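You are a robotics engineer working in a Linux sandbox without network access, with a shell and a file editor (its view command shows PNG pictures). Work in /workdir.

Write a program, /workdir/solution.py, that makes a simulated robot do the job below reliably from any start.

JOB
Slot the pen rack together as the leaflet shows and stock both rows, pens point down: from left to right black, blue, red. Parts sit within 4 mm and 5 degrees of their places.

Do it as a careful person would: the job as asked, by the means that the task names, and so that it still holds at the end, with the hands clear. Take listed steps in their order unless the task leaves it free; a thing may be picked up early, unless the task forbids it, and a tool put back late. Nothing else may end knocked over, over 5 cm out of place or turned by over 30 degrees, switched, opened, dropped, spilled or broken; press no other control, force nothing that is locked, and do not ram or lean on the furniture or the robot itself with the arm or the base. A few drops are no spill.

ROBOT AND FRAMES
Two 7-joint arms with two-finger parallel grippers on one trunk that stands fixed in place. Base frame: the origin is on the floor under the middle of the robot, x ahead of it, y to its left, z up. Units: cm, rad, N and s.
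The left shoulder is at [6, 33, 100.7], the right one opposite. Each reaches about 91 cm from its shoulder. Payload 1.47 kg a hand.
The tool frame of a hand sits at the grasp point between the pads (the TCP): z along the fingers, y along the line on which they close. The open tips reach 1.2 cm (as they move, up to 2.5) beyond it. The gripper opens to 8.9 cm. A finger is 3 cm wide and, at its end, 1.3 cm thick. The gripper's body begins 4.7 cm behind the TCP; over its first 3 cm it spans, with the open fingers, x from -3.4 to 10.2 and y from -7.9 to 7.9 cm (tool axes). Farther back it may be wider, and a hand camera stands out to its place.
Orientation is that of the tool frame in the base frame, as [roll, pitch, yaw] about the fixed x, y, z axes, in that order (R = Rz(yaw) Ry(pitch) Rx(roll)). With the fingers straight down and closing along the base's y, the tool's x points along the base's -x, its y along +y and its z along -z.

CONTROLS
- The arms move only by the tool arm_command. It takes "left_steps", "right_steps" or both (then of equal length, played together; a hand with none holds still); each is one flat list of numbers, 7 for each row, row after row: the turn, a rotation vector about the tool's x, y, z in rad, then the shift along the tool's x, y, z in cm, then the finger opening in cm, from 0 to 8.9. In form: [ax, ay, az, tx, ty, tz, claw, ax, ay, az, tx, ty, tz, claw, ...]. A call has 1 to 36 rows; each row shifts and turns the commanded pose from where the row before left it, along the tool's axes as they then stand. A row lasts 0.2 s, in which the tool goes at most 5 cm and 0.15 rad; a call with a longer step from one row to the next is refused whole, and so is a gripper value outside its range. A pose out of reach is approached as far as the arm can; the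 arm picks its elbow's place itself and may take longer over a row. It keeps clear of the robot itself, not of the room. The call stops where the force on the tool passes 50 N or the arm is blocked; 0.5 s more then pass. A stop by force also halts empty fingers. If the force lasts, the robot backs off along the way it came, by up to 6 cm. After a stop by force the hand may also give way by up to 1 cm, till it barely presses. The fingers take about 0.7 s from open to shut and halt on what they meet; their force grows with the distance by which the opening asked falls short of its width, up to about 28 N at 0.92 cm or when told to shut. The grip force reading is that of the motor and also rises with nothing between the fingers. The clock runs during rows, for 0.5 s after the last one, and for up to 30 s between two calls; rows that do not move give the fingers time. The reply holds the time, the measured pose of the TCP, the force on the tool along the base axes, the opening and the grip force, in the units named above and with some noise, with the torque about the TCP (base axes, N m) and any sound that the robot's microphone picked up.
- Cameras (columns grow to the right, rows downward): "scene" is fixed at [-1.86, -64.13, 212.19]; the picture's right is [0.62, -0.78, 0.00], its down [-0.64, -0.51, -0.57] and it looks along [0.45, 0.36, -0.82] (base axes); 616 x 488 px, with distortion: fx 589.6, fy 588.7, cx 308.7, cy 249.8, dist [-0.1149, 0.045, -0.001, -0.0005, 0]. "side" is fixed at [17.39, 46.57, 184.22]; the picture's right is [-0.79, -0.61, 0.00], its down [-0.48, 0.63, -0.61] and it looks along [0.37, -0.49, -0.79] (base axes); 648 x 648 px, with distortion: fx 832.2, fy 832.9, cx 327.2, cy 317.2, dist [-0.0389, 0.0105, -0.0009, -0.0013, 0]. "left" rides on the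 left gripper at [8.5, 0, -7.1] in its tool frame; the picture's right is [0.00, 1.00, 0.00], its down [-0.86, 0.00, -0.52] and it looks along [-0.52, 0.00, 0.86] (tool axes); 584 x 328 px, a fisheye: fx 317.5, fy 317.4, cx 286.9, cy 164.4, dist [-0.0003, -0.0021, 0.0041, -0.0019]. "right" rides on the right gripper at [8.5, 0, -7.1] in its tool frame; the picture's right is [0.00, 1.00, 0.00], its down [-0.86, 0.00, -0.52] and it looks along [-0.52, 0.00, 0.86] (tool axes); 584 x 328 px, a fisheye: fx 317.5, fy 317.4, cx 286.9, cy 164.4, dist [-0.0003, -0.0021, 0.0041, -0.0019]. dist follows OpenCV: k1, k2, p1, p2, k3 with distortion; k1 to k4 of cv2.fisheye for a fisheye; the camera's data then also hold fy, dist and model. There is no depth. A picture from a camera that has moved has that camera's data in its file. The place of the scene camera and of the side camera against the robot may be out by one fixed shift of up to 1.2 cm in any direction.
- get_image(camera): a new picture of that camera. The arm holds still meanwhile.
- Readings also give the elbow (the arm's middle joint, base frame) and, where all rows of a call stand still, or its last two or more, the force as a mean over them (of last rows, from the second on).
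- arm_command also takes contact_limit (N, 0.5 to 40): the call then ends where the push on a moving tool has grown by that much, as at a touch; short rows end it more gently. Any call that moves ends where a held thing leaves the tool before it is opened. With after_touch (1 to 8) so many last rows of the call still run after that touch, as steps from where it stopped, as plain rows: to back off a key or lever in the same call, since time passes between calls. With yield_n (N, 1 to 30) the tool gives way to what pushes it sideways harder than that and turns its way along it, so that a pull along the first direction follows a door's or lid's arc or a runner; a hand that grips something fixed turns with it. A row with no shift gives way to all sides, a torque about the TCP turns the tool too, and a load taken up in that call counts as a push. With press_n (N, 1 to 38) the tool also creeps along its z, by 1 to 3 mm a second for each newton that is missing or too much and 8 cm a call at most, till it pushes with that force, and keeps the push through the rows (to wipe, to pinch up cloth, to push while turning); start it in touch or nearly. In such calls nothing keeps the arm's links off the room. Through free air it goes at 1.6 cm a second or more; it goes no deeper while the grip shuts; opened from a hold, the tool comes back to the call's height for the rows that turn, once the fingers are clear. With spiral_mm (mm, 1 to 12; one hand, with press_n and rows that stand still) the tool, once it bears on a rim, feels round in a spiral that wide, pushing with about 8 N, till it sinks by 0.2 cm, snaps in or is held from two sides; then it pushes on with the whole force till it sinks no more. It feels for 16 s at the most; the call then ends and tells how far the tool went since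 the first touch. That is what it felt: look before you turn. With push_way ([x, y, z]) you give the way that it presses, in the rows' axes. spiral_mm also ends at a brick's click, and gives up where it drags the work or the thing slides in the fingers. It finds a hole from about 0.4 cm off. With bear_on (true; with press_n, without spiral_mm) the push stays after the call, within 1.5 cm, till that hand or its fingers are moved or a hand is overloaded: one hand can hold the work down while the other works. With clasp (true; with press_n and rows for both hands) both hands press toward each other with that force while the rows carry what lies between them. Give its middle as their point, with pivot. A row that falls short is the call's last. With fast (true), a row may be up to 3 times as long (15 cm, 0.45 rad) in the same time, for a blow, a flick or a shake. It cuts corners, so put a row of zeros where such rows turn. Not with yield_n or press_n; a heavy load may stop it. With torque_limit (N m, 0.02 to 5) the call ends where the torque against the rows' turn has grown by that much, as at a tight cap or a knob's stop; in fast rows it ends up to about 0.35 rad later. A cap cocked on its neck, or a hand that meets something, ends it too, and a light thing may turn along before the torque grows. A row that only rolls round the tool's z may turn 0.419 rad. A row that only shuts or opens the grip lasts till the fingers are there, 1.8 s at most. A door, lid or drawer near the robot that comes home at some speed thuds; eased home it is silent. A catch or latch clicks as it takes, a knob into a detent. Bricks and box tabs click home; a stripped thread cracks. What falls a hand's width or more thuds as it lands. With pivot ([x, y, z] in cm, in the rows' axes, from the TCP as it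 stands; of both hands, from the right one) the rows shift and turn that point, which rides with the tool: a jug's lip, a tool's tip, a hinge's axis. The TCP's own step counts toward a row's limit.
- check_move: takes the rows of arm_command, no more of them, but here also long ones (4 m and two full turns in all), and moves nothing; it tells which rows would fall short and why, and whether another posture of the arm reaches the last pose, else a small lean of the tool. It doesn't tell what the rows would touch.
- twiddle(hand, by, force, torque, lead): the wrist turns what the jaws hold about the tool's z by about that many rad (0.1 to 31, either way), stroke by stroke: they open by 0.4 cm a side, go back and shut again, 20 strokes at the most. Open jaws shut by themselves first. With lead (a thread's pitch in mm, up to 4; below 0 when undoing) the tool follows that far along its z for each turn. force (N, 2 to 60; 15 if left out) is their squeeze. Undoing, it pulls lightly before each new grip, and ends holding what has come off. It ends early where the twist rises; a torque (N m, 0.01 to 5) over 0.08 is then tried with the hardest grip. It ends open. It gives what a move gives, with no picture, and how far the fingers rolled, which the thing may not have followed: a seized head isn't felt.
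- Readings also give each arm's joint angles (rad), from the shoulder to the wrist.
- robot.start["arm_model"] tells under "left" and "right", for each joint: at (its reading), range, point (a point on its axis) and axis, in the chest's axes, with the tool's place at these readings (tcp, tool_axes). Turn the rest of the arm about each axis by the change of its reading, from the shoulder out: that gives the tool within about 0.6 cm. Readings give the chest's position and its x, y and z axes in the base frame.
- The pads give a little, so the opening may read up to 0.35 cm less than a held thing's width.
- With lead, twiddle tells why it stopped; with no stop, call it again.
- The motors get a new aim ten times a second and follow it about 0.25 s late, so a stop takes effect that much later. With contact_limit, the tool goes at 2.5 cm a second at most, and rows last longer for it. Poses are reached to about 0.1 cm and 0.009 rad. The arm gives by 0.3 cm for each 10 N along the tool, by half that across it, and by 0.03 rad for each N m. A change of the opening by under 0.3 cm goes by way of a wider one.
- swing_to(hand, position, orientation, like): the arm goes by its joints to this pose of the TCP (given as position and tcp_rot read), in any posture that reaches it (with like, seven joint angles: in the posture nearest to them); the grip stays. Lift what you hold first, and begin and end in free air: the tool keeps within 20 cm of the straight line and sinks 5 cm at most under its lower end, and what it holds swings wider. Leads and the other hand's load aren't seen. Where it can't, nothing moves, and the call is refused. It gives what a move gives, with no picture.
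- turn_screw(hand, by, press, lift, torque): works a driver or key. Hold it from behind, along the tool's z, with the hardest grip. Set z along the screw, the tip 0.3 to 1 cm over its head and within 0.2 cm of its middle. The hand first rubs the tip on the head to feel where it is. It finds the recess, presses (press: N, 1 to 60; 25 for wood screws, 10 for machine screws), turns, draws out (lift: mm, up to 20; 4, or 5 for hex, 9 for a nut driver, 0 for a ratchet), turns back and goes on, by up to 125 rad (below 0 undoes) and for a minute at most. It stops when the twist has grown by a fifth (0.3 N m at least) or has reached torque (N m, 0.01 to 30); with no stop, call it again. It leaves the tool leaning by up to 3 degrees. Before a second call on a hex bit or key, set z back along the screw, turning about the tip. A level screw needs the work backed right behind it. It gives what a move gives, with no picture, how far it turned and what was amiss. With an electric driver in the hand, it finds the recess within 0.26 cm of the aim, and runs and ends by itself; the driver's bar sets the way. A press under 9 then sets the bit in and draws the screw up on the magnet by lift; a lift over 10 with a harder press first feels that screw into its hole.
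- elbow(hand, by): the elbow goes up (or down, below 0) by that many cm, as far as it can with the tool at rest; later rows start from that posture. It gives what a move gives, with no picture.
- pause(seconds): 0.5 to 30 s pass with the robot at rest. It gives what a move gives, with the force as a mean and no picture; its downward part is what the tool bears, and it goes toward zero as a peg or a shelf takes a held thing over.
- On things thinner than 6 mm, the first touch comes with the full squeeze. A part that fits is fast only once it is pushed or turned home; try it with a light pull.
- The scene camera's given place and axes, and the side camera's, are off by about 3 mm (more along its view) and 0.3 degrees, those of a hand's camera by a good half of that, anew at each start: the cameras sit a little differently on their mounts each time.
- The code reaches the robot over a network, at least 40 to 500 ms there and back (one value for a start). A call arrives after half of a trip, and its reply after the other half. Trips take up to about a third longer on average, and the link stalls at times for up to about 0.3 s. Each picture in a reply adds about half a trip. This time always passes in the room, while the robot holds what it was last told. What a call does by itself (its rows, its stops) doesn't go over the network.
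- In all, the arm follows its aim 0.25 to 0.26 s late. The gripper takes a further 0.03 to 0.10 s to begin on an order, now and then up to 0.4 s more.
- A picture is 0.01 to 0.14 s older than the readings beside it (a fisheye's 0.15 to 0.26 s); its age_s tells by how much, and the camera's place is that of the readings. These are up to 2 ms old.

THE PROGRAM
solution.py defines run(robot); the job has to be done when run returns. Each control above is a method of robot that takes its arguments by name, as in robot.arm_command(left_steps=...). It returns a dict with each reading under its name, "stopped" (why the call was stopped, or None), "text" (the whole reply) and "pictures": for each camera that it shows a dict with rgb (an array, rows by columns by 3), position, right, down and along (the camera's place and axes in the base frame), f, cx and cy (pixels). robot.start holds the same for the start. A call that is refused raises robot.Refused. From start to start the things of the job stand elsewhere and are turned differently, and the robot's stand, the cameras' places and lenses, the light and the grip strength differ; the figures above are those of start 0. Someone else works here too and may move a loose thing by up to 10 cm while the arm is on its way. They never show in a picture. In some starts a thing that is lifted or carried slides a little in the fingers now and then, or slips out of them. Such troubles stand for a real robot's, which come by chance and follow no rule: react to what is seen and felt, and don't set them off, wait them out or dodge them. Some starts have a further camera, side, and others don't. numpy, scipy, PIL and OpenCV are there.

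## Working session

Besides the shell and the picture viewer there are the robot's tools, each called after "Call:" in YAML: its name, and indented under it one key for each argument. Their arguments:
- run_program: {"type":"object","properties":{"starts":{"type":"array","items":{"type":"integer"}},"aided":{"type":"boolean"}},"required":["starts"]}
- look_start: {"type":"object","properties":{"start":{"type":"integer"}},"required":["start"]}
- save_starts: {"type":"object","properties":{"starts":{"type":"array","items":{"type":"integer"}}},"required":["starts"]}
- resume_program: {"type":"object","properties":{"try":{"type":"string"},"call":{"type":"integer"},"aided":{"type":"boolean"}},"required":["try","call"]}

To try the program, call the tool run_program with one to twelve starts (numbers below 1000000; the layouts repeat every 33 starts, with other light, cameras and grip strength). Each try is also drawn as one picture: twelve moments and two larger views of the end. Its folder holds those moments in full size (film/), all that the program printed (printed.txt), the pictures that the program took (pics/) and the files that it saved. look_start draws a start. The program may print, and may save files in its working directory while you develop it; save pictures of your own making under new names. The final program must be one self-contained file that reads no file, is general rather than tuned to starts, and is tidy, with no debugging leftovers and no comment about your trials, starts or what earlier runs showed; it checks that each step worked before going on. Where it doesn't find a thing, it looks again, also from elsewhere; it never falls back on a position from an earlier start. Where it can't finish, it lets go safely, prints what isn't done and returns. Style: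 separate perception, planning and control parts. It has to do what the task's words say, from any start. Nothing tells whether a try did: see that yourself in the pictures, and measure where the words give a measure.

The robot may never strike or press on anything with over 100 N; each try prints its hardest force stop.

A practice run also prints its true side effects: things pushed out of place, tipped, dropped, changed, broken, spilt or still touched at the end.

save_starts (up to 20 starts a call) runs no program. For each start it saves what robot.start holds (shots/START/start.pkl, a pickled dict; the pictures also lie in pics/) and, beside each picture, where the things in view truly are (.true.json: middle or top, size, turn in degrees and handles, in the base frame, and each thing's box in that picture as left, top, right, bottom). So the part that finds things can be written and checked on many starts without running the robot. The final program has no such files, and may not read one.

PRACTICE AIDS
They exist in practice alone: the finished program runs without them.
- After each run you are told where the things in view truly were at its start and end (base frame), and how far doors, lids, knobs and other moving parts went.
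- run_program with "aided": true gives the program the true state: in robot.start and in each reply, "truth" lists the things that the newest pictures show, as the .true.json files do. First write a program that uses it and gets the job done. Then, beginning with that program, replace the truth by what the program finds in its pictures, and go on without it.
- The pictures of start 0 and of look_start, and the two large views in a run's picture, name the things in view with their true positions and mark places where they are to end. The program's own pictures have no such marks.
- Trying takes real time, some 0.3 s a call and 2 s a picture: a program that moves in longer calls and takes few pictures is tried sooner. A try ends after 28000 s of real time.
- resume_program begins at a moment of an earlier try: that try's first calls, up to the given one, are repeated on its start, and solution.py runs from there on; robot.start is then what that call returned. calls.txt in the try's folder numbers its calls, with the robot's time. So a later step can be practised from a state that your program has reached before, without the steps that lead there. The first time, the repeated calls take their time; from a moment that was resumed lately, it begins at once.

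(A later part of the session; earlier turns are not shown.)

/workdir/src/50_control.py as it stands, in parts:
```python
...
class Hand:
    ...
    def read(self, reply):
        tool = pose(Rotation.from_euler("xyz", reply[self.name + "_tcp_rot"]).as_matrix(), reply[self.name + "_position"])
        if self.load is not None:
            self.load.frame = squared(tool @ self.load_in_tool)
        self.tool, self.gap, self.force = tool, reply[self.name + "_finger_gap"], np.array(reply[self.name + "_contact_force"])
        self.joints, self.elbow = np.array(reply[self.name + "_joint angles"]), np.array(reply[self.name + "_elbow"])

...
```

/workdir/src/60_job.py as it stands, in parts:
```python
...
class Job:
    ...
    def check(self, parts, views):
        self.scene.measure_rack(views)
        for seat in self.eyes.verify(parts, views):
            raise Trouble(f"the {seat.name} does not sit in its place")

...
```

```bash
cd /workdir && awk -F'[][ ]' '$2>=500 && $2<=508' runs/027_start69/notes.txt | cut -c1-420; grep -h "left the tool" runs/027*/notes.txt | cut -c1-150; echo; grep -v "trim\|measure base\|measure side\|measure hole\|HOME.*True" runs/027_start72/notes.txt | tail -75 | cut -c1-190
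```

```text
[501 958s] trim [0.03 0.27 0.27] [ 0.21  0.24 -0.27]
[501 958s] r travel 3 [  66.12  -15.69   95.9  -179.79    5.21    0.  ] q [ 0.18  0.66  0.15  1.13 -0.06  1.45  0.31]
[502 960s] r arm_c {'contact_limit': 1.5} [ 66.17 -15.52  95.78] F [0.4 1.6 0.6] gap 1.26 stopped in row 5 (right hand): the force on the tool changed by as much as was asked; the commanded pose now lies on the row's line, as far along as the tool got
[505 964s] r arm_c {} [ 65.3  -16.32  95.69] F [-0.1  0.6  1.4] gap 0.0 heard: thud | stopped in row 3 (right hand): the held thing left the tool; the commanded pose is now the measured one
[505 964s] TROUBLE the right arm stopped in row 3 (right hand): the held thing left the tool; the commanded pose is now the measured one
[508 968s] trim [ 0.1  -0.1  -0.07] [-0.08  0.31  0.08]
[508 968s] l travel 1 [ 61.19  20.1  109.48 179.91 -24.69   0.11] q [-0.03 -0.02  0.29  1.85 -0.13  0.9   0.32]
[505 964s] r arm_c {} [ 65.3  -16.32  95.69] F [-0.1  0.6  1.4] gap 0.0 heard: thud | stopped in row 3 (right hand): the held thing left the tool; the
[505 964s] TROUBLE the right arm stopped in row 3 (right hand): the held thing left the tool; the commanded pose is now the measured one
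[99 207s] l arm_c {} [88.16 28.95 81.13] F [-0.3  2.3 -0.6] gap 0.01 stopped in row 13 (left hand): the held thing left the tool; the commanded pose i
[268 488s] l arm_c {} [60.29 -8.4  87.56] F [ 0.6  0.3 -0.3] gap 0.01 stopped in row 8 (left hand): the held thing left the tool; the commanded pose i
[395 696s] l arm_c {} [ 70.79  11.31 100.61] F [ 0.1 -2.3 -0.8] gap 0.01 stopped in row 13 (left hand): the held thing left the tool; the commanded po

[469 868s] measure pen [ 65.97  -7.26  74.6    0.25   0.32 -10.76] d [-0.06 -0.01 -0.02 -0.08  0.27 -0.  ] 244 314 0.76 last 65 80
[469 868s] measure pen [ 65.31 -11.28  74.61   0.76   0.07 -10.76] d [ 0.06  0.06  0.01  0.25 -0.18  0.  ] 134 198 0.66 last 38 56
[469 868s] measure pen [ 64.67 -15.46  74.6    0.51  -0.76 -10.77] d [ 0.18  0.04 -0.03  0.02 -0.93  0.  ] 94 114 0.79 last 0 0
[469 868s] measure pen [ 70.79  -8.23  74.6   -0.    -0.25 -10.77] d [ 0.   -0.07  0.   -0.26  0.02  0.  ] 248 290 0.84 last 52 62
[469 868s] measure pen [ 70.04 -12.29  74.65   0.33  -0.34 -10.77] d [ 0.08 -0.01  0.02 -0.01 -0.29  0.  ] 151 217 0.68 last 42 69
[469 868s] measure pen [ 69.26 -16.38  74.62   0.4   -0.22 -10.77] d [ 0.01  0.04 -0.02  0.15 -0.05 -0.  ] 138 207 0.65 last 31 80
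[469 868s] seek header None 4 (array([ 64.72,  20.84,  76.29, 175.57,  89.45, -79.79]), np.int64(401), 409, np.float64(0.97))
[471 887s] r travel 1 [ 41.04 -42.17 110.97 179.62  -0.23   0.29] q [-0.75 -0.42  0.38  2.01  0.15  1.52 -0.41]
[472 889s] swung [-0.26 -0.38  0.    2.01  0.    1.51 -0.26]
[474 893s] l travel 1 [  66.32   10.17   93.9  -145.59   21.26  -70.76] q [ 0.52  0.53  0.05  1.53 -0.82  1.1  -0.39]
[477 895s] l travel 1 [  58.32   14.77   95.04 -153.9    13.24  -56.89] q [ 0.45  0.28  0.07  1.8  -0.59  1.12 -0.24]
[478 895s] seek header None 6 (array([  64.7 ,   20.82,   76.22, -153.04,   89.89,  -48.43]), np.int64(624), 636, np.float64(0.97))
[478 895s] FOUND header None [ 64.7   20.82  76.22 153.04 -89.89 131.57] astray True None None
[478 895s] TROUBLE no part for the header is to be seen within reach
[480 911s] l travel 1 [ 62.88  19.17 108.12 179.91 -24.92   0.17] q [ 0.3   0.04 -0.03  1.81 -0.15  0.87  0.35]
[483 914s] l travel 1 [  68.15   31.42  110.32 -179.79  -48.07  -25.27] q [ 0.15  0.02 -0.19  1.95  0.76  0.52 -1.02]
[486 916s] r travel 1 [ 62.86 -20.82 107.83 179.91 -24.69  -0.11] q [-0.08  0.03  0.33  1.84 -0.15  0.86  0.33]
[489 919s] r travel 1 [  68.74  -31.95  109.14 -179.98  -48.3    24.98] q [-0.23  0.05  0.19  1.95  0.78  0.5  -1.05]
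[490 919s] measure panel holder [ 68.07  29.5   73.95  -0.1    0.01 -19.77] d [ 0.   -0.   -0.01 -0.01  0.    0.02] 213 374 0.56 last 20 53
[490 919s] measure pen block [ 67.64 -11.88  74.01   0.01   0.01 -10.59] d [ 0.02  0.01  0.    0.01 -0.    0.17] 1233 1598 0.77 last 287 393
[490 919s] measure pen [ 66.03  -7.26  74.62   0.26   0.04 -10.59] d [ 0.05  0.01  0.02  0.   -0.28  0.  ] 250 318 0.77 last 63 78
[490 919s] measure pen [ 65.26 -11.3   74.6    0.53   0.23 -10.59] d [-0.06 -0.03 -0.01 -0.24  0.16 -0.  ] 139 195 0.7 last 33 48
[490 919s] measure pen [ 64.58 -15.46  74.61   0.48  -0.24 -10.59] d [-0.11 -0.02  0.02 -0.03  0.52 -0.  ] 88 119 0.71 last 0 0
[490 919s] measure pen [ 70.79  -8.21  74.6    0.01  -0.26 -10.59] d [ 0.   -0.    0.   -0.   -0.01  0.  ] 257 299 0.85 last 56 61
[490 919s] measure pen [ 69.88 -12.23  74.65   0.36   0.4  -10.59] d [-0.19  0.01  0.    0.02  0.74 -0.  ] 165 229 0.71 last 50 70
[490 919s] measure pen [ 69.26 -16.36  74.63   0.48  -0.2  -10.59] d [-0.03  0.    0.01  0.08  0.02 -0.  ] 158 209 0.74 last 52 80
[490 919s] seek header None 4 (array([  64.72,   20.82,   76.2 ,  107.23,   89.8 , -148.1 ]), np.int64(379), 389, np.float64(0.96))
[492 936s] r travel 1 [  41.09  -42.17  110.93 -179.91    0.      0.  ] q [-0.41 -0.38  0.12  2.01  0.04  1.51 -0.3 ]
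[494 943s] l travel 2 [  55.57   38.48   95.07 -159.11   25.9   162.78] q [-0.05  0.03 -0.27  2.15  0.72  0.95  2.01]
[497 946s] l travel 2 [  62.56   41.34   94.04 -154.81   25.21  131.38] q [-0.2   0.59 -0.23  1.36  0.65  1.56  1.65]
[498 946s] seek header None 6 (array([  64.7 ,   20.81,   76.29,  155.13,   89.63, -100.23]), np.int64(619), 628, np.float64(0.98))
[498 946s] FOUND header None [  64.7    20.81   76.29 -155.13  -89.63   79.77] astray True None None
[498 946s] TROUBLE no part for the header is to be seen within reach
[500 962s] l travel 1 [  63.05   19.69  110.28 -179.91  -24.87    0.29] q [ 0.23  0.04  0.04  1.75 -0.15  0.93  0.34]
[503 964s] l travel 1 [  67.57   34.05  108.67 -179.91  -48.41  -25.21] q [ 0.07  0.02 -0.16  1.98  0.85  0.53 -1.14]
[506 967s] r travel 1 [ 62.96 -20.06 109.1  179.91 -25.1    0.  ] q [-0.22  0.04  0.48  1.8  -0.17  0.89  0.34]
[509 969s] r travel 1 [  64.86  -32.12  109.51 -179.97  -48.01   24.92] q [-0.25 -0.08  0.2   2.07  0.82  0.52 -1.08]
[510 969s] measure panel holder [ 68.06  29.48  73.94  -0.11  -0.   -19.73] d [-0.   -0.02 -0.   -0.02 -0.01  0.04] 229 410 0.55 last 34 83
[510 969s] measure pen block [ 67.65 -11.89  74.01   0.     0.   -10.65] d [ 0.01 -0.01  0.   -0.01 -0.   -0.06] 1242 1623 0.76 last 381 488
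[510 969s] measure pen [ 66.05  -7.29  74.61   0.14   0.01 -10.65] d [ 0.   -0.02 -0.01 -0.11 -0.03  0.  ] 215 290 0.73 last 46 62
[510 969s] measure pen [ 65.24 -11.33  74.62   0.49   0.35 -10.65] d [-0.03 -0.02  0.02 -0.03  0.12 -0.  ] 135 200 0.66 last 41 69
[510 969s] measure pen [ 64.51 -15.52  74.63   0.12   0.09 -10.65] d [-0.06 -0.07  0.01 -0.35  0.33 -0.  ] 139 193 0.7 last 58 80
[510 969s] measure pen [ 70.82  -8.22  74.62   0.1   -0.29 -10.65] d [ 0.01  0.01  0.02  0.1  -0.03 -0.  ] 219 269 0.8 last 43 49
[510 969s] measure pen [ 69.92 -12.25  74.65   0.32   0.19 -10.65] d [ 0.03 -0.   -0.   -0.03 -0.21  0.  ] 132 211 0.61 last 43 69
[510 969s] measure pen [ 69.29 -16.36  74.66   0.4   -0.3  -10.65] d [ 0.01  0.02  0.02 -0.07 -0.1   0.  ] 174 206 0.82 last 69 80
[510 969s] seek header None 4 (array([ 64.72,  20.82,  76.24, 178.03,  89.5 , -77.27]), np.int64(419), 429, np.float64(0.97))
[512 988s] r travel 1 [ 41.   -42.07 111.06 179.79  -0.11   0.23] q [-0.55 -0.4   0.23  2.01  0.08  1.52 -0.34]
[514 995s] l travel 2 [  51.92   40.93   95.03 -146.28   28.02  164.21] q [-0.22  0.08 -0.28  2.11  0.81  1.24  1.82]
[517 997s] l travel 1 [  50.54   43.42   96.65 -146.91   22.12 -176.01] q [-0.22 -0.08 -0.28  2.24  0.78  1.06  2.16]
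[518 997s] seek header None 6 (array([ 64.72,  20.81,  76.36, 172.92, -89.17, 111.7 ]), np.int64(687), 698, np.float64(0.98))
[518 997s] FOUND header None [ 64.72  20.81  76.36 172.92 -89.17 111.7 ] astray True None None
[518 997s] TROUBLE no part for the header is to be seen within reach
[520 1013s] l travel 2 [ 62.5   22.   110.04 179.91 -24.81   0.  ] q [ 0.13  0.01  0.09  1.81 -0.12  0.91  0.27]
[523 1015s] l travel 1 [ 65.11  33.16 108.18 179.91 -48.13 -24.92] q [ 0.1  -0.06 -0.16  2.08  0.84  0.49 -1.13]
[526 1018s] r travel 1 [  63.12  -19.31  110.85 -179.91  -24.92   -0.11] q [-0.34  0.06  0.63  1.73 -0.18  0.95  0.36]
[529 1020s] r travel 1 [  65.51  -32.52  110.45 -179.97  -47.73   24.92] q [-0.4  -0.07  0.33  2.03  0.8   0.55 -1.06]
[530 1020s] measure panel holder [ 68.06  29.51  73.94  -0.12  -0.02 -19.74] d [-0.01  0.02 -0.   -0.01 -0.02 -0.02] 235 423 0.55 last 36 86
[530 1020s] measure pen block [ 67.64 -11.89  74.     0.     0.   -10.67] d [-0.01 -0.   -0.01 -0.   -0.   -0.02] 1252 1586 0.79 last 359 481
[530 1020s] measure pen [ 66.04  -7.29  74.59   0.27   0.04 -10.67] d [ 0.   -0.   -0.01  0.13  0.04 -0.  ] 224 272 0.81 last 51 64
[530 1020s] measure pen [ 65.45 -11.32  74.6    0.81  -0.52 -10.67] d [ 0.21  0.05 -0.01  0.32 -0.87  0.  ] 132 196 0.66 last 47 74
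[530 1020s] measure pen [ 64.5  -15.49  74.59   0.27   0.21 -10.67] d [-0.01  0.03 -0.03  0.15  0.12 -0.  ] 139 190 0.71 last 49 71
[530 1020s] measure pen [ 70.75  -8.19  74.59   0.12   0.04 -10.67] d [-0.07  0.02 -0.02  0.03  0.33 -0.  ] 213 254 0.82 last 44 54
[530 1020s] measure pen [ 69.96 -12.29  74.61   0.25  -0.08 -10.67] d [ 0.06 -0.03 -0.03 -0.07 -0.27  0.  ] 127 201 0.62 last 38 62
[530 1020s] measure pen [ 69.28 -16.46  74.61   0.06  -0.31 -10.67] d [ 0.03 -0.1  -0.04 -0.35 -0.    0.  ] 170 211 0.79 last 54 80
[530 1020s] seek header None 4 (array([  64.71,   20.84,   76.27, -167.67,  -89.46,   92.33]), np.int64(461), 470, np.float64(0.97))
[532 1039s] r travel 1 [  41.06  -42.12  111.04 -179.91   -0.11    0.29] q [-0.71 -0.41  0.35  2.    0.14  1.53 -0.4 ]
[533 1040s] swung [-0.27 -0.38  0.01  2.01  0.01  1.52 -0.26]
[535 1043s] l travel 1 [ 63.47  31.07  94.29 149.48  -3.5   18.33] q [ 0.04  0.28 -0.19  1.86  0.7   0.97 -0.23]
[538 1046s] l travel 1 [  67.89   25.23   95.98 -165.81   -1.49   -4.13] q [ 0.42  0.57 -0.3   1.33 -0.09  1.27  0.13]
[539 1046s] seek header None 6 (array([ 64.7 ,  20.82,  76.25, 156.23,  89.71, -99.12]), np.int64(758), 765, np.float64(0.98))
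[539 1046s] FOUND header None [  64.7    20.82   76.25 -156.23  -89.71   80.88] astray True None None
[539 1046s] TROUBLE no part for the header is to be seen within reach
[541 1061s] l travel 1 [ 41.11  41.89 110.88 179.91   0.     0.06] q [ 0.28 -0.42 -0.41  2.01 -0.16  1.53 -0.08]
[542 1062s] swung [-0.23 -0.38 -0.01  2.01 -0.    1.52 -0.25]
[542 1062s] cpu 382 rss 532
```

```bash
cd /workdir; for d in runs/01[5-9]_* runs/02*; do [ -f $d/notes.txt ] || continue; echo "$(basename $d) | $(grep -o 'TROUBLE.*' $d/notes.txt | sed 's/TROUBLE the //; s/has left the \(.\).* hand/LOST\1/; s/does not sit in its place/nosit/; s/TROUBLE no part for the \(.*\) is to.*/nopart \1/' | cut -c1-38 | uniq -c | sed 's/^ *//' | tr '\n' ';') | $(tail -1 $d/printed.txt | cut -c1-50)"; done | cut -c1-230
```

```text
015_start1 |  | 
016_start1 |  | 
017_start1 |  | 
017_start13 |  | 
017_start4 |  | 
018_start5 |  | 
019_start1 | 1 side panel LOSTl;6 nopart left side panel;1 right arm fell short of its goal;4 nopart left side panel; | Trouble: no part for the left side panel is to be 
019_start13 | 1 panel holder is not where it was;1 panel holder is not to be seen;2 base is not where it was;8 side panel is not where it was; | Trouble: the side panel is not where it was. Looki
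019_start4 | 1 panel holder is not where it was;11 TROUBLE no hand can take the pen to it; | Trouble: no hand can take the pen to its place. Lo
020_start12 |  | 
020_start14 | 1 side panel is not where it was;1 left arm fell short of its goal;1 side panel LOSTl;1 left arm fell short of its goal; | Trouble: the left arm fell short of its goal. Look
020_start15 | 1 left arm fell short of its goal; | Trouble: the left arm fell short of its goal. Look
020_start3 | 1 base is not where it was;1 left arm fell short of its goal;1 TROUBLE there is no free way for the a; | Trouble: there is no free way for the arm. Looking
020_start8 | 1 pen LOSTr;1 left arm fell short of its goal;2 nopart black pen of the front row; | Trouble: no part for the black pen of the front ro
020_start9 |  | 
021_start1 |  | 
021_start12 |  | 
021_start13 |  | 
021_start17 |  | 
021_start18 |  | 
021_start19 |  | 
021_start2 |  | 
021_start23 |  | 
021_start26 |  | 
021_start28 |  | 
021_start5 |  | 
021_start8 |  | 
022_start1 | 1 side panel LOSTl; | 
022_start12 |  | 
022_start13 |  | 
022_start18 |  | 
022_start19 |  | 
022_start2 |  | 
022_start23 |  | 
022_start28 |  | 
022_start5 |  | 
022_start8 |  | 
023_start33 | 1 pen is not where it was; | Trouble: the pen is not where it was. Looking agai
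023_start34 | 1 TROUBLE there is no free way for the a; | Trouble: there is no free way for the arm. Looking
023_start35 | 1 pen is not where it was; | Trouble: the pen is not where it was. Looking agai
023_start37 | 1 right side panel does not go in;1 nopart back hole plate;1 header LOSTl;1 nopart header; | Trouble: no part for the header is to be seen. Loo
023_start38 | 1 pen is not where it was; | Trouble: the pen is not where it was. Looking agai
023_start39 | 1 hole plate LOSTl;2 pen is not where it was;1 base is not where it was; | 
023_start40 | 1 left side panel does not go in;1 left arm fell short of its goal; | Trouble: the left arm fell short of its goal. Look
023_start43 |  | 
023_start44 | 4 pen is not where it was; | Trouble: the pen is not where it was. Looking agai
023_start46 | 1 pen is not where it was; | Trouble: the pen is not where it was. Looking agai
023_start49 | 1 pen is not where it was; | Trouble: the pen is not where it was. Looking agai
023_start54 | 1 hole plate LOSTr; | Trouble: the hole plate has left the right hand. L
024_start0 |  | no grasp [ 57.75  12.65  76.31  90.84  -0.13 108.7
024_start1 | 1 fingers met something on the way to th;1 pen LOSTr; | recovered 1 passes 0 fails
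024_start2 | 1 header LOSTl; | no grasp [74.41 23.64 74.6   0.32  6.76 -2.37]
024_start3 |  | recovered 1 passes 0 fails
024_start4 | 3 fingers did not close on the pen; | no grasp [ 55.73 -20.85  74.57 180.   -88.71 -14.5
024_start5 |  | not found
025_start21 |  | The rack is put together and stocked.
025_start22 | 1 nopart back hole plate; | The rack is put together and stocked.
025_start25 |  | The rack is put together and stocked.
025_start27 | 1 black pen of the front row does not go; | The rack is put together and stocked.
025_start30 | 1 side panel LOSTl;1 panel holder is not where it was;1 hole plate LOSTl;1 fingers did not close on the hole plat;7 nopart right side panel; | Not in place: right side panel, front hole plate, 
025_start32 |  | The rack is put together and stocked.
025_start36 |  | The rack is put together and stocked.
025_start41 | 1 pen LOSTr;1 pen and the rack do not show as they s;7 nopart red pen of the front row; | Not in place: header, red pen of the front row.
025_start42 | 1 side panel LOSTl; | The rack is put together and stocked.
025_start45 | 1 red pen of the back row does not go in;1 blue pen of the front row does not go ; | The rack is put together and stocked.
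025_start47 | 2 side panel LOSTl;1 blue pen of the back row does not go i; | The rack is put together and stocked.
025_start48 | 1 side panel LOSTl; | The rack is put together and stocked.
026_start50 |  | The rack is put together and stocked.
026_start51 |  | The rack is put together and stocked.
026_start52 | 1 red pen of the front row does not go i;1 red pen of the back row nosit;1 red pen of the back row does not go in; | The rack is put together and stocked.
026_start53 |  | 
026_start55 | 1 plate met something on its way to the ;1 hole plate is not where it was; | Trouble: the hole plate is not where it was.
026_start56 | 1 blue pen of the back row does not go i; | The rack is put together and stocked.
026_start57 |  | 
026_start58 |  | 
026_start59 |  | 
026_start60 | 1 blue pen of the back row does not go i; | The rack is put together and stocked.
026_start61 |  | 
026_start62 |  | The rack is put together and stocked.
027_start63 | 1 right arm fell short of its goal;2 blue pen of the back row nosit;1 red pen of the back row nosit; | The rack is put together and stocked.
027_start64 |  | The rack is put together and stocked.
027_start65 | 1 pen and the rack do not show as they s;2 black pen of the back row nosit;1 red pen of the back row nosit;1 blue pen of the back row nosit;3 black pen of the back row nosit; | Not in place: black pen of the back row
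027_start66 |  | The rack is put together and stocked.
027_start67 |  | The rack is put together and stocked.
027_start68 | 1 front hole plate does not go in; | The rack is put together and stocked.
027_start69 | 1 right arm stopped in row 3 (right hand;1 red pen of the back row nosit;1 fingers met something on the way to th;1 red pen of the back row nosit;1 pen is not where it was; | ENDOFLOG cpu cap
027_start70 | 1 pen and the rack do not show as they s;3 fingers met something on the way to th;1 pen is not where it was; | The rack is put together and stocked.
027_start71 |  | The rack is put together and stocked.
027_start72 | 1 hole plate LOSTl;1 hole plate is not where it was;1 hole plate LOSTl;1 header LOSTl;6 nopart header; | Not in place: header, black pen of the back row, b
```

```bash
cd /workdir && python3 - <<'E'
import glob,re,collections
R=collections.defaultdict(list)
for f in sorted(glob.glob('runs/027*/notes.txt')):
    L=open(f).read().split('\n'); on=False; M=[]
    for l in L:
        if ' pick ' in l: on=True; M=[]
        elif on and '] measure' in l: M.append(l)
        elif on and ('] at ' in l or 'TROUBLE' in l):
            on=False; last=M[-1].split()[0] if M else None
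            for m in M:
                if m.split()[0]==last:
                    nm=m.split('measure ')[1].split(' [')[0]; h,n=map(int,m.split('last')[1].split())
                    R[nm].append((round(h/(n+5),2),n,f[9:16],last,'T' if 'TROUBLE' in l else ''))
for k,v in R.items():
    v=sorted(x for x in v if x[1]>=15); print(k,len(v),v[:6],'median',v[len(v)//2][:2])
E
grep -v "trim" runs/027_start72/notes.txt | awk -F'[][ ]' '$2>=60 && $2<=135' | cut -c1-200 | grep -v "measure pen" | head -60
```

```text
panel holder 30 [(0.56, 249, 'start71', '[130', ''), (0.65, 253, 'start64', '[107', ''), (0.69, 243, 'start70', '[163', ''), (0.69, 255, 'start68', '[106', ''), (0.7, 340, 'start70', '[114', ''), (0.71, 313, 'start71', '[88', '')] median (0.83, 253)
side panel 20 [(0.72, 104, 'start67', '[65', ''), (0.74, 108, 'start63', '[64', ''), (0.75, 106, 'start71', '[88', ''), (0.77, 110, 'start70', '[163', ''), (0.8, 113, 'start64', '[65', ''), (0.8, 115, 'start70', '[114', '')] median (0.88, 116)
hole plate 27 [(0.24, 96, 'start68', '[150', ''), (0.3, 112, 'start71', '[215', ''), (0.33, 122, 'start67', '[152', ''), (0.53, 114, 'start64', '[149', ''), (0.54, 114, 'start70', '[209', ''), (0.56, 108, 'start72', '[132', '')] median (0.81, 108)
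header 10 [(0.78, 72, 'start71', '[258', ''), (0.78, 82, 'start69', '[240', ''), (0.78, 102, 'start65', '[240', ''), (0.79, 100, 'start72', '[388', ''), (0.8, 86, 'start70', '[295', ''), (0.81, 74, 'start64', '[240', '')] median (0.81, 74)
pen block 54 [(0.36, 450, 'start68', '[416', ''), (0.47, 306, 'start64', '[389', ''), (0.5, 261, 'start68', '[538', ''), (0.53, 272, 'start65', '[388', ''), (0.54, 460, 'start66', '[318', ''), (0.62, 162, 'start70', '[484', '')] median (0.75, 192)
pen 68 [(0.15, 49, 'start70', '[962', 'T'), (0.22, 44, 'start70', '[843', ''), (0.22, 80, 'start69', '[1187', 'T'), (0.26, 38, 'start70', '[378', ''), (0.32, 36, 'start67', '[477', ''), (0.33, 16, 'start67', '[335', '')] median (0.68, 33)
base 15 [(0.43, 685, 'start70', '[923', ''), (0.46, 677, 'start70', '[775', ''), (0.51, 589, 'start70', '[962', 'T'), (0.56, 596, 'start64', '[567', ''), (0.66, 659, 'start63', '[927', ''), (0.66, 695, 'start70', '[843', '')] median (0.69, 699)
[60 134s] measure hole plate [85.93 -3.45 75.51  0.03 -0.01  0.1 ] d [ 0.05  0.03 -0.02  0.09 -0.11 -0.04] 194 194 0.97 last 194 194
[63 139s] l travel 2 [ 85.34   2.59  80.56 179.79 -47.33   0.17] q [ 0.6   1.3  -0.45  0.87 -0.08  0.29  0.71]
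[64 139s] measure hole plate [85.9  -3.48 75.56 -0.07 -0.01  0.08] d [-0.03 -0.04  0.05 -0.1   0.   -0.02] 309 315 0.97 last 115 121
[68 145s] l arm_c {'contact_limit': 3.0} [85.19  2.76 78.13] F [ 0.3 -0.7  0.1] gap 4.24 
[68 145s] at [ 0.04  0.08 -0.05 -0.02  0.39  0.03] False
[69 147s] gripped 3.97 [ 0.4  0.6 -0.2] [0.11 0.01 0.   0.1  0.22 0.03]
[71 150s] measure hole plate [85.81 -3.58 80.39 -0.03  0.25 -0.05] d [ 0.02 -0.07 -0.11 -0.17  0.2  -0.08] 122 122 0.96 last 122 122
[73 160s] l travel 3 [  56.3   -14.69   82.05 -179.62  -48.19   -0.11] q [ 1.56  0.95 -0.87  1.74 -0.3   0.24  1.4 ]
[74 160s] measure hole plate [ 57.03 -21.12  79.33   0.09  -0.27   0.13] d [ 0.04 -0.05 -0.    0.01 -0.    0.05] 121 122 0.95 last 121 122
[75 163s] l arm_c {'contact_limit': 3.0} [ 56.32 -14.62  77.65] F [-0.9 -0.1 -0.1] gap 3.97 
[76 165s] l arm_c {'contact_limit': 3.0} [ 56.34 -14.67  76.94] F [-0.4 -0.5  0.5] gap 3.97 stopped in row 9 (left hand): the force on the tool changed by as much as was asked; the commanded pose now 
[76 165s] laid [ 57.06 -21.11  74.25  -0.22   0.13   0.18]
[80 170s] measure hole plate [ 57.03 -21.08  74.25  -0.07   0.     0.25] d [-0.03  0.03  0.   -0.07  0.    0.06] 118 118 0.96 last 118 118
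[80 170s] later [79.68 -3.49 75.52 -0.06  0.08  0.13] -1.58
[82 178s] l travel 1 [ 41.01  41.91 111.05 179.79  -0.11   0.11] q [ 1.23 -0.88 -0.87  1.95 -0.65  1.8   0.41]
[83 180s] swung [-0.24 -0.38 -0.01  2.01 -0.    1.52 -0.25]
[83 180s] pick hole plate left 0.51 [ -0.22   6.32   2.61 180.   -32.5    0.  ] 3.9700000000000006 True None
[85 184s] l travel 1 [ 73.21   7.98  91.39 159.63 -35.81 -55.12] q [ 0.02  0.84  0.25  1.15  0.58  1.07 -1.16]
[86 184s] measure hole plate [79.67 -3.54 75.51 -0.02 -0.01  0.1 ] d [-0.01 -0.05 -0.01  0.04 -0.09 -0.03] 195 195 0.98 last 195 195
[89 188s] l travel 1 [ 79.44   2.51  80.59 179.98 -32.37   0.  ] q [ 0.75  1.14 -0.55  1.1   0.36  0.5   0.35]
[90 188s] measure hole plate [79.67 -3.49 75.5   0.08 -0.01  0.07] d [-0.    0.06 -0.01  0.09 -0.   -0.03] 321 327 0.97 last 131 132
[94 195s] l arm_c {'contact_limit': 3.0} [79.44  2.9  78.17] F [-0.2  0.8 -0.2] gap 4.17 
[94 195s] at [ 0.03 -0.07 -0.04  0.18  0.2   0.16] False
[95 196s] gripped 3.96 [0.  0.1 0.3] [-0.02 -0.04 -0.09  0.34  0.2  -0.08]
[97 198s] measure hole plate [79.58 -3.51 80.53 -0.07  0.17  0.05] d [-0.07 -0.11  0.   -0.39  0.18 -0.27] 121 125 0.93 last 121 125
[99 207s] l arm_c {} [88.16 28.95 81.13] F [-0.3  2.3 -0.6] gap 0.01 stopped in row 13 (left hand): the held thing left the tool; the commanded pose is now the measured one
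[99 207s] TROUBLE the hole plate has left the left hand
[101 210s] l arm_c {'contact_limit': 8.0} [88.11 28.51 82.73] F [ 1.  -0.7 -0.5] gap 0.4 
[103 214s] l travel 2 [  61.62   18.69  109.39 -179.91  -25.21    0.57] q [ 0.77  0.   -0.48  1.83 -0.16  0.9   0.38]
[107 217s] l travel 1 [  67.91   32.48  111.05 -179.68  -48.07  -24.81] q [ 0.66  0.01 -0.72  1.94  0.75  0.54 -1.02]
[110 220s] r travel 1 [ 62.94 -21.32 110.2  179.97 -24.92  -0.23] q [-0.32  0.03  0.56  1.78 -0.15  0.92  0.31]
[113 222s] r travel 1 [  65.95  -31.41  108.81 -179.91  -48.01   25.21] q [-0.36 -0.04  0.32  2.05  0.83  0.5  -1.09]
[114 222s] measure base [65.99  6.91 74.   -0.06 -0.11 -0.07] d [ 0.01 -0.02 -0.01  0.04  0.03 -0.  ] 1122 1178 0.95 last 309 333
[114 222s] measure panel holder [ 68.06  29.45  73.98   0.04   0.   -19.46] d [ 0.01 -0.02 -0.01  0.02  0.01  0.1 ] 817 922 0.88 last 175 212
[114 222s] measure hole plate [ 57.01 -21.05  74.27   0.01  -0.02   0.16] d [-0.02  0.03  0.02  0.08 -0.02 -0.08] 679 693 0.97 last 140 140
[114 222s] measure header [ 72.31  27.9   74.56   0.     3.25 -19.61] d [ 0.03  0.08  0.09 -0.03 -0.15  0.12] 279 287 0.96 last 70 74
[114 222s] measure side panel [  68.04   29.44   74.56   -0.01    0.11 -109.47] d [-0.03  0.03 -0.03 -0.01 -0.14  0.24] 151 177 0.83 last 46 64
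[114 222s] measure side panel [63.85 30.97 74.57 -0.09 -0.03 70.4 ] d [ 0.06 -0.05  0.01 -0.05 -0.04  0.11] 164 182 0.88 last 15 17
[114 222s] seek hole plate None 4 (array([84.73, 13.36, 74.24, -0.15,  0.11, -9.22]), np.int64(616), 631, np.float64(0.97))
[116 249s] r travel 1 [  40.96  -41.81  111.08 -179.97    0.11   -0.11] q [-0.62 -0.41  0.29  2.    0.11  1.53 -0.36]
[118 253s] l travel 1 [ 71.97  31.24  94.36 155.9   17.3   97.46] q [ 0.7   0.55 -0.88  1.73  0.99  0.78  1.12]
[121 255s] l travel 1 [ 71.03  25.86  95.38 151.32   1.78  97.4 ] q [ 1.05  0.61 -1.07  1.8   0.74  0.61  1.38]
[122 255s] seek hole plate None 6 (array([ 84.71,  13.34,  74.26, 179.8 ,   0.78,  -9.3 ]), np.int64(794), 902, np.float64(0.88))
[122 255s] FOUND hole plate None [ 84.71  13.34  74.25   0.     0.   170.7 ] astray False None None
[122 255s] later [ 84.71  13.34  74.25   0.     0.   170.7 ] 0.3
[124 280s] l travel 1 [  40.92   42.2   111.05 -179.79    0.      0.23] q [ 1.06 -0.75 -0.84  1.97 -0.54  1.71  0.3 ]
[125 283s] swung [-0.24 -0.38 -0.01  2.01 -0.01  1.51 -0.25]
[125 283s] pick hole plate left 0.65 [ -0.04  -0.     2.37 180.   -27.5  180.  ] 5.74 True None
[127 286s] l travel 1 [ 80.6   13.18  91.35 163.52 -17.88  51.97] q [ 0.26  0.89  0.08  1.01 -0.31  0.87  1.31]
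[128 286s] measure hole plate [ 84.7   13.41  74.25   0.03   0.01 170.78] d [ 0.02 -0.06 -0.    0.03  0.01  0.08] 197 197 0.98 last 197 197
[131 290s] l travel 1 [  84.73   13.5    79.1  -179.91  -27.73   -8.82] q [ 0.12  1.21  0.28  0.86 -0.45  0.64  0.3 ]
[132 290s] measure hole plate [ 84.69  13.4   74.3   -0.    -0.01 170.79] d [ 0.01  0.01  0.05 -0.03 -0.02  0.01] 260 305 0.84 last 63 108
```

```bash
cd /workdir; wc -l src/*; cat /tmp/ed.py; cat dev/build.py
```

```text
    26 src/00_head.py
   228 src/10_geometry.py
   245 src/20_shapes.py
   261 src/30_vision.py
   146 src/35_find.py
   183 src/36_strays.py
   378 src/38_scene.py
    98 src/40_body.py
   121 src/45_plan.py
   279 src/46_grasp.py
    95 src/47_order.py
   148 src/50_control.py
   194 src/55_arms.py
   266 src/57_handle.py
   120 src/60_job.py
  2788 total
def sub(f,a,b,n=1):
    f='/workdir/src/'+f.replace('.py','')+'.py'; s=open(f).read(); assert s.count(a)>=1,(f,a); open(f,'w').write(s.replace(a,b) if n==0 else s.replace(a,b,n))
def between(f,a,b,new):
    f='/workdir/src/'+f.replace('.py','')+'.py'; s=open(f).read(); i=s.index(a); j=s.index(b,i) if b else len(s); open(f,'w').write(s[:i]+new+s[j:])
"""build.py [exp.py] [--replay RUN CALL] [--final]"""
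import sys,glob
a=sys.argv[1:]; src=''.join(open(f).read() for f in sorted(glob.glob('/workdir/src/*.py')))
if '--final' in a: open('/workdir/solution.py','w').write(src.rstrip()+'\n'); sys.exit()
rep=()
if '--replay' in a: i=a.index('--replay'); rep=(f'/workdir/runs/{a[i+1]}/log.pkl',int(a[i+2])); a=a[:i]+a[i+3:]
out='/workdir/solution.py'
if '--out' in a: i=a.index('--out'); out=a[i+1]; a=a[:i]+a[i+2:]
open(out,'w').write(src+''.join(open(f).read()+'\n' for f in a)+f'REPLAY={rep!r}\n'+open('/workdir/dev/tail.py').read())
```

```bash
cd /workdir; cat src/57_handle.py
```

```text
# ======================================================================
# Control: taking, passing and putting down
# ======================================================================

class Handling:
    """Grips parts and lets go of them."""

    def __init__(self, eyes):
        self.eyes, self.arms, self.scene = eyes, eyes.arms, eyes.scene

    def reach_for(self, transfer, known=()):
        """Bring the open fingers before a part, looking on the way; returns how far off they stand."""
        hand, part = transfer.hand, transfer.part
        views = [*known, *self.eyes.inspect(hand, [part], 1 if part.on_table or part.carrier else 2, known)]
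        self.scene.confirm_loose(part, views)
        hand.grip(transfer.grasp.opening)
        far = RISE[part.shape] + 1.5 * (part.shape is SIDE and part.carrier is not None)
        self.arms.travel(hand, moved(transfer.tool, far * transfer.approach))
        self.scene.confirm_loose(part, views + [hand.look()])
        return far

    def close_on(self, transfer, far):
        """Feel the way in and shut the fingers; if they don't get the part, they go back out."""
        hand, grasp, goal, approach = transfer.hand, transfer.grasp, transfer.tool, transfer.approach
        fine = grasp.opening - grasp.width < 0.8
        hand.settle(moved(goal, (0.8 if fine else far) * approach), rounds=3 if fine else 1)
        touched = hand.feel(moved(goal, 0.5 * approach), step=0.45) if grasp.deeper and not fine else False
        touched = touched or hand.feel(moved(goal, -grasp.deeper * approach), step=0.1 if fine or grasp.deeper else 0.45)
        note('at', tw(inverse(goal) @ hand.tool), touched)
        inside = (hand.tool - goal)[:3, 3] @ approach < (0.25 if fine or grasp.deeper else 0.5)
        if inside and touched and grasp.deeper:           # the tips reach further as they close
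            hand.go(moved(hand.aim, (0.15 + max(0.0, fingertip(grasp.width) - fingertip(grasp.opening))) * approach), step=0.2)
        if inside:
            hand.grip(0.0)
            note('gripped', hand.gap, hand.force, tw(inverse(goal) @ hand.tool))
            if abs(hand.gap - grasp.width) <= 0.3:
                return
            hand.grip(grasp.opening)
        hand.feel(moved(goal, far * approach), limit=8.0, step=0.3)
        raise Trouble(f"the fingers {'did not close on' if inside else 'met something on the way to'} the {transfer.part.name}")

    def grip(self, transfer, known=()):
        """Get a part between the fingers; a grasp that fails is less likely to be chosen again."""
        note('pick', transfer.part.name, transfer.hand.name, round(transfer.rating, 2), rpy(transfer.grasp.tool), transfer.grasp.width, transfer.grasp.regular, transfer.lift)
        try:
            self.close_on(transfer, self.reach_for(transfer, known))
        except Trouble:
            transfer.hand.failures.append(transfer.tool)
            raise

    def pick(self, transfer):
        """Take a part from where it stands or lies."""
        hand, part, astray = transfer.hand, transfer.part, transfer.part.astray
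        self.arms.park(hand.other)
        if abs(hand.joints[2]) > 0.6:
            self.arms.park(hand)
        self.grip(transfer)
        lifted = moved(hand.aim, RISE[part.shape] * transfer.approach if transfer.lift is None else transfer.lift)
        hand.take_hold(part, transfer.grasp, transfer.frame)
        if astray and hand.feel(lifted, limit=10.0, step=0.3):
            hand.failures.append(hand.tool)
            self.release(hand)
            raise Trouble(f"the {part.name} does not come free")
        hand.go(lifted, self.arms.above(hand, lifted), step=0.8)
        if part.shape is not PEN:
            self.scene.measure(part, [hand.look()])

    def release(self, hand):
        """Open the fingers and take them back the way they came."""
        grasp, part = hand.load.grasp, hand.let_go()
        way = part.frame[:3, :3] @ grasp.approach
        hand.grip(grasp.opening)
        hand.go(moved(hand.aim, 0.8 * way), step=0.2)
        hand.go(moved(hand.aim, (2.0 if part.shape is PLATE else 4.0) * way), step=1.0)

    def hand_over(self, giver, goals, drop):
        """Pass the held part to the other hand, with a view to its goals."""
        taker, part, old = giver.other, giver.load, giver.load.grasp
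        self.arms.park(taker)
        tool, transfer = plan_handover(giver, goals, drop, self.scene.obstacles(part), self.scene.risk_at)
        note('HANDOVER', part.name, giver.name, rpy(tool))
        self.arms.travel(giver, tool)
        giver.berth = taker.berth = 0.3
        try:
            self.grip(transfer, [giver.look()])
            way, frame = part.frame[:3, :3] @ old.approach, transfer.frame
            taker.take_hold(giver.let_go(), transfer.grasp, frame)
            taker.errand = giver.errand
            giver.grip(old.opening)
            giver.go(moved(giver.aim, 0.8 * way), step=0.2)
            giver.go(moved(giver.aim, (RISE[part.shape] - 0.8) * way), step=0.8)
            self.arms.park(giver)
        finally:
            giver.berth = taker.berth = BERTH
        if part.shape is not PEN:
            self.scene.measure(part, [taker.look()])

    def lay_down(self, hand, goal):
        """Put the held plate level on the table."""
        plate = hand.load
        self.arms.travel(hand, self.arms.above(hand, hand.tool_for(moved(goal, RISE[PLATE] * Z))))
        self.scene.confirm(plate, [hand.look()])
        hand.feel(hand.tool_for(moved(goal, 0.7 * Z)), step=0.45)
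        hand.feel(hand.tool_for(moved(goal, -0.3 * Z)), step=0.12)
        note('laid', rpy(plate.frame))
        if plate.frame[2, 3] - goal[2, 3] > 0.4:
            raise Trouble("the plate met something on its way to the table")
        plate.frame = upright(plate.frame, TABLE_Z + SHEET / 2)
        self.release(hand)
        plate.astray = False
        self.scene.confirm(plate, [hand.look()], needed=False)

    def square_up(self, header):
        """Push the header's edge with a fingertip till the leaning rack stands straight."""
        home, side = self.scene.home(header.seat), np.sign(self.scene.shear)
        hand, tool = plan_nudge(self.arms.hands, home, side, self.scene.obstacles(header))
        beside = moved(tool, RISE[HEADER] * side * home[:3, 1])
        note('SQUARE', hand.name, self.scene.shear, rpy(tool))
        self.arms.park(hand.other)
        hand.grip(0.0)
        self.arms.travel(hand, beside)
        hand.feel(tool, limit=2.0, step=0.1)
        hand.go(beside, step=0.5)
        self.scene.measure_rack(self.eyes.look_around([hand], [self.scene.part_in(seat) for seat in STEPS[1]]))
        note('SQUARED', self.scene.shear)

    def stand_up(self, transfer):
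        """Take hold of a pen that leans in the rack and set it upright in the middle of its pocket, without taking it out."""
        hand, pen, seat = transfer.hand, transfer.part, transfer.part.seat
        note('STANDUP', seat.name, slant(pen.frame[:3, 2]))
        self.arms.park(hand.other)
        self.grip(transfer)
        hand.take_hold(pen, transfer.grasp, transfer.frame)
        hand.errand, pen.seat = seat, None
        Insertion(self.eyes, hand, seat).set_straight()
        self.release(hand)
        pen.lodge(self.scene.base, seat.frame, seat)

    def set_aside(self, hand):
        """Lower whatever a hand holds till it touches the table, and let go of it."""
        self.arms.park(hand.other)
        tool = plan_rest(hand, self.scene.bare_places(), self.scene.obstacles(hand.load))
        self.arms.travel(hand, moved(tool, 3.0 * Z))
        hand.feel(moved(tool, -1.0 * Z), step=0.2)
        self.release(hand)


# ======================================================================
# Control: putting a part in
# ======================================================================

# Where to try in turn against an opening as seen, in cm along the base's x and y; a pen has more play than a flat part.
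PROBES = [(0, 0), (0, 0), (0, 0.05), (0, -0.05), (0.06, 0), (0, 0.1), (0, -0.1), (-0.06, 0), (0, 0.15), (0, -0.15),
          (0.12, 0.04), (-0.12, -0.04), (0, 0.2), (0, -0.2)]
PEN_PROBES = [(0, 0), (0, 0), (0.18, 0), (-0.18, 0), (0, 0.18), (0, -0.18), (0.2, 0.2), (-0.2, -0.2), (0.2, -0.2), (-0.2, 0.2),
              (0.36, 0), (-0.36, 0), (0, 0.36), (0, -0.36)]
PUSHES, PEN_PUSHES = (3.0, 5.0, 8.0, 12.0), (2.5, 2.5, 4.0)      # the forces with which to push home in turn
POISED, CAUGHT, ENGAGED = -0.27, 0.35, 0.6   # depths of an end that is just over its opening, just in it and safely in it


class Insertion:
    """One hand lowers its part from over a seat into it while the other looks on.

    The ends go in one after the other, the nearer one first, which tilts the wrist toward the shoulder.
    """

    def __init__(self, eyes, hand, seat):
        self.eyes, self.scene, self.hand, self.part, self.seat, self.seen_from = eyes, eyes.scene, hand, hand.load, seat, []
        self.place = aligned(seat.shape, seat.frame, inverse(self.scene.base.frame) @ self.part.frame)
        self.order = np.argsort(np.linalg.norm(self.scene.mouths(seat) - hand.shoulder, axis=1))
        self.ends = apply(inverse(self.place) @ seat.frame, seat.ends)[self.order]
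        self.probes, self.pushes = (PEN_PROBES, PEN_PUSHES) if seat.shape is PEN else (PROBES, PUSHES)

    @property
    def home(self):
        return self.scene.base.frame @ self.place

    @property
    def mouths(self):
        return self.scene.mouths(self.seat)[self.order]

    @property
    def depths(self):
        """How far each end is in its opening."""
        return (self.mouths - apply(self.part.frame, self.ends))[:, 2]

    def watch(self, anew, needed=False):
        """Measure the part and the rack with both cameras; the free hand finds a new place if asked, or if they don't show."""
        rack = [self.scene.part_in(guide) for guide in self.seat.guides if guide] or [self.scene.base]
        for move in (anew, True, True):
            own = [self.hand.look()]
            if move:
                self.seen_from += self.eyes.inspect(self.hand.other, [self.part] + rack, 1, own + self.seen_from, lowest=82.0)
            views = own + [self.seen_from[-1] if move else self.hand.other.look()]
            if self.scene.measure_rack(views) and self.scene.measure(self.part, views) in (True, needed or None):
                return
        raise Trouble(f"the {self.part.name} and the rack do not show as they should")

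    def peck(self, depths, lead, probe):
        """Try to get the leading end into its opening."""
        hand, seat, targets, order = self.hand, self.seat, self.mouths, np.arange(len(self.ends))
        inward = (0.4, -0.04)[lead] * (seat.shape is SIDE) * unit(targets[-1] - targets[0])      # short of the groove's end
        targets[lead:] += self.scene.base.frame[:3, :2] @ self.probes[probe] + inward
        start = np.where(order < lead, np.minimum(depths, ENGAGED), max(seat.entry - seat.clear, min(depths[lead], 0)) + POISED)
        start = start + (order > lead) * (POISED - ENGAGED)
        finish = np.where(order > lead, POISED, ENGAGED)
        above, inside = (hand.tool_for(line_up(self.home, self.ends, targets - np.outer(each, Z), lead)) for each in (start, finish))
        if probe:
            hand.trim(0.25)
        hand.settle(*[moved(hand.aim, 0.15 * Z)] * (probe > 0), above, rounds=1 if probe or lead else 3)
        hand.feel(inside, limit=2.0, step=0.1 if seat.shape is PEN else 0.07)
        note('peck', lead, probe, (apply(self.part.frame, self.ends) - self.mouths).dot(self.scene.base.frame[:3, :3]).ravel(), hand.force)

    def push_home(self, limit):
        hand, home = self.hand, self.home
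        if self.part.frame[2, 3] - home[2, 3] > 0.6:
            hand.feel(hand.tool_for(moved(home, 0.4 * Z)), limit=limit, step=0.3 if self.seat.shape is PEN else 0.15)
        hand.feel(hand.tool_for(moved(home, -0.4 * Z)), limit=limit, step=0.1)
        note('home', limit, tw(inverse(home) @ self.part.frame), hand.force)

    def lower(self):
        """Look before each move, and end when the part has been pushed home."""
        probes, pushes = [0] * len(self.ends), 0
        for attempt in range(30):
            self.watch(anew=attempt % 7 == 6)
            depths = self.depths
            lead = int((depths < CAUGHT).argmax())
            note('depths', depths)
            if depths.min() > self.seat.entry - 0.3 and pushes:
                return
            if depths.min() >= CAUGHT and pushes < len(self.pushes):
                self.push_home(self.pushes[pushes])
                pushes += 1
                if self.seat.shape is PEN and self.depths[0] > self.seat.entry - 0.75 * POCKET_DEPTH:
                    return                   # its point is in the pocket, and too little of it shows for another look
            elif depths.min() < CAUGHT and probes[lead] < len(self.probes):
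                self.peck(depths, lead, probes[lead])
                probes[lead] += 1
            else:
                break
        raise Trouble(f"the {self.seat.name} does not go in")

    @contextlib.contextmanager
    def watched(self):
        """Keep the way down free of the other hand, and let that one find a place to look from."""
        self.hand.reserved = self.hand.boxes(0.5).swept((self.home - self.part.frame)[2, 3] * Z).grown(0.5)
        try:
            self.watch(anew=True, needed=True)
            yield
        finally:
            self.hand.reserved = Boxes()

    def carry_out(self):
        with self.watched():
            hand, hover = self.hand, self.hand.tool_for(moved(self.home, self.seat.hover * Z))
            hand.go(moved(hover, max(0.0, hand.aim[2, 3] - hover[2, 3]) * Z), hover, step=1.0)
            self.lower()

    def set_straight(self):
        """For a part that is in its openings already."""
        self.hand.feel(self.hand.tool_for(moved(self.home, 0.5 * Z)), step=0.1)
        with self.watched():
            self.hand.settle(self.hand.tool_for(moved(self.home, 0.5 * Z)), rounds=3)
            self.push_home(self.pushes[0])
```

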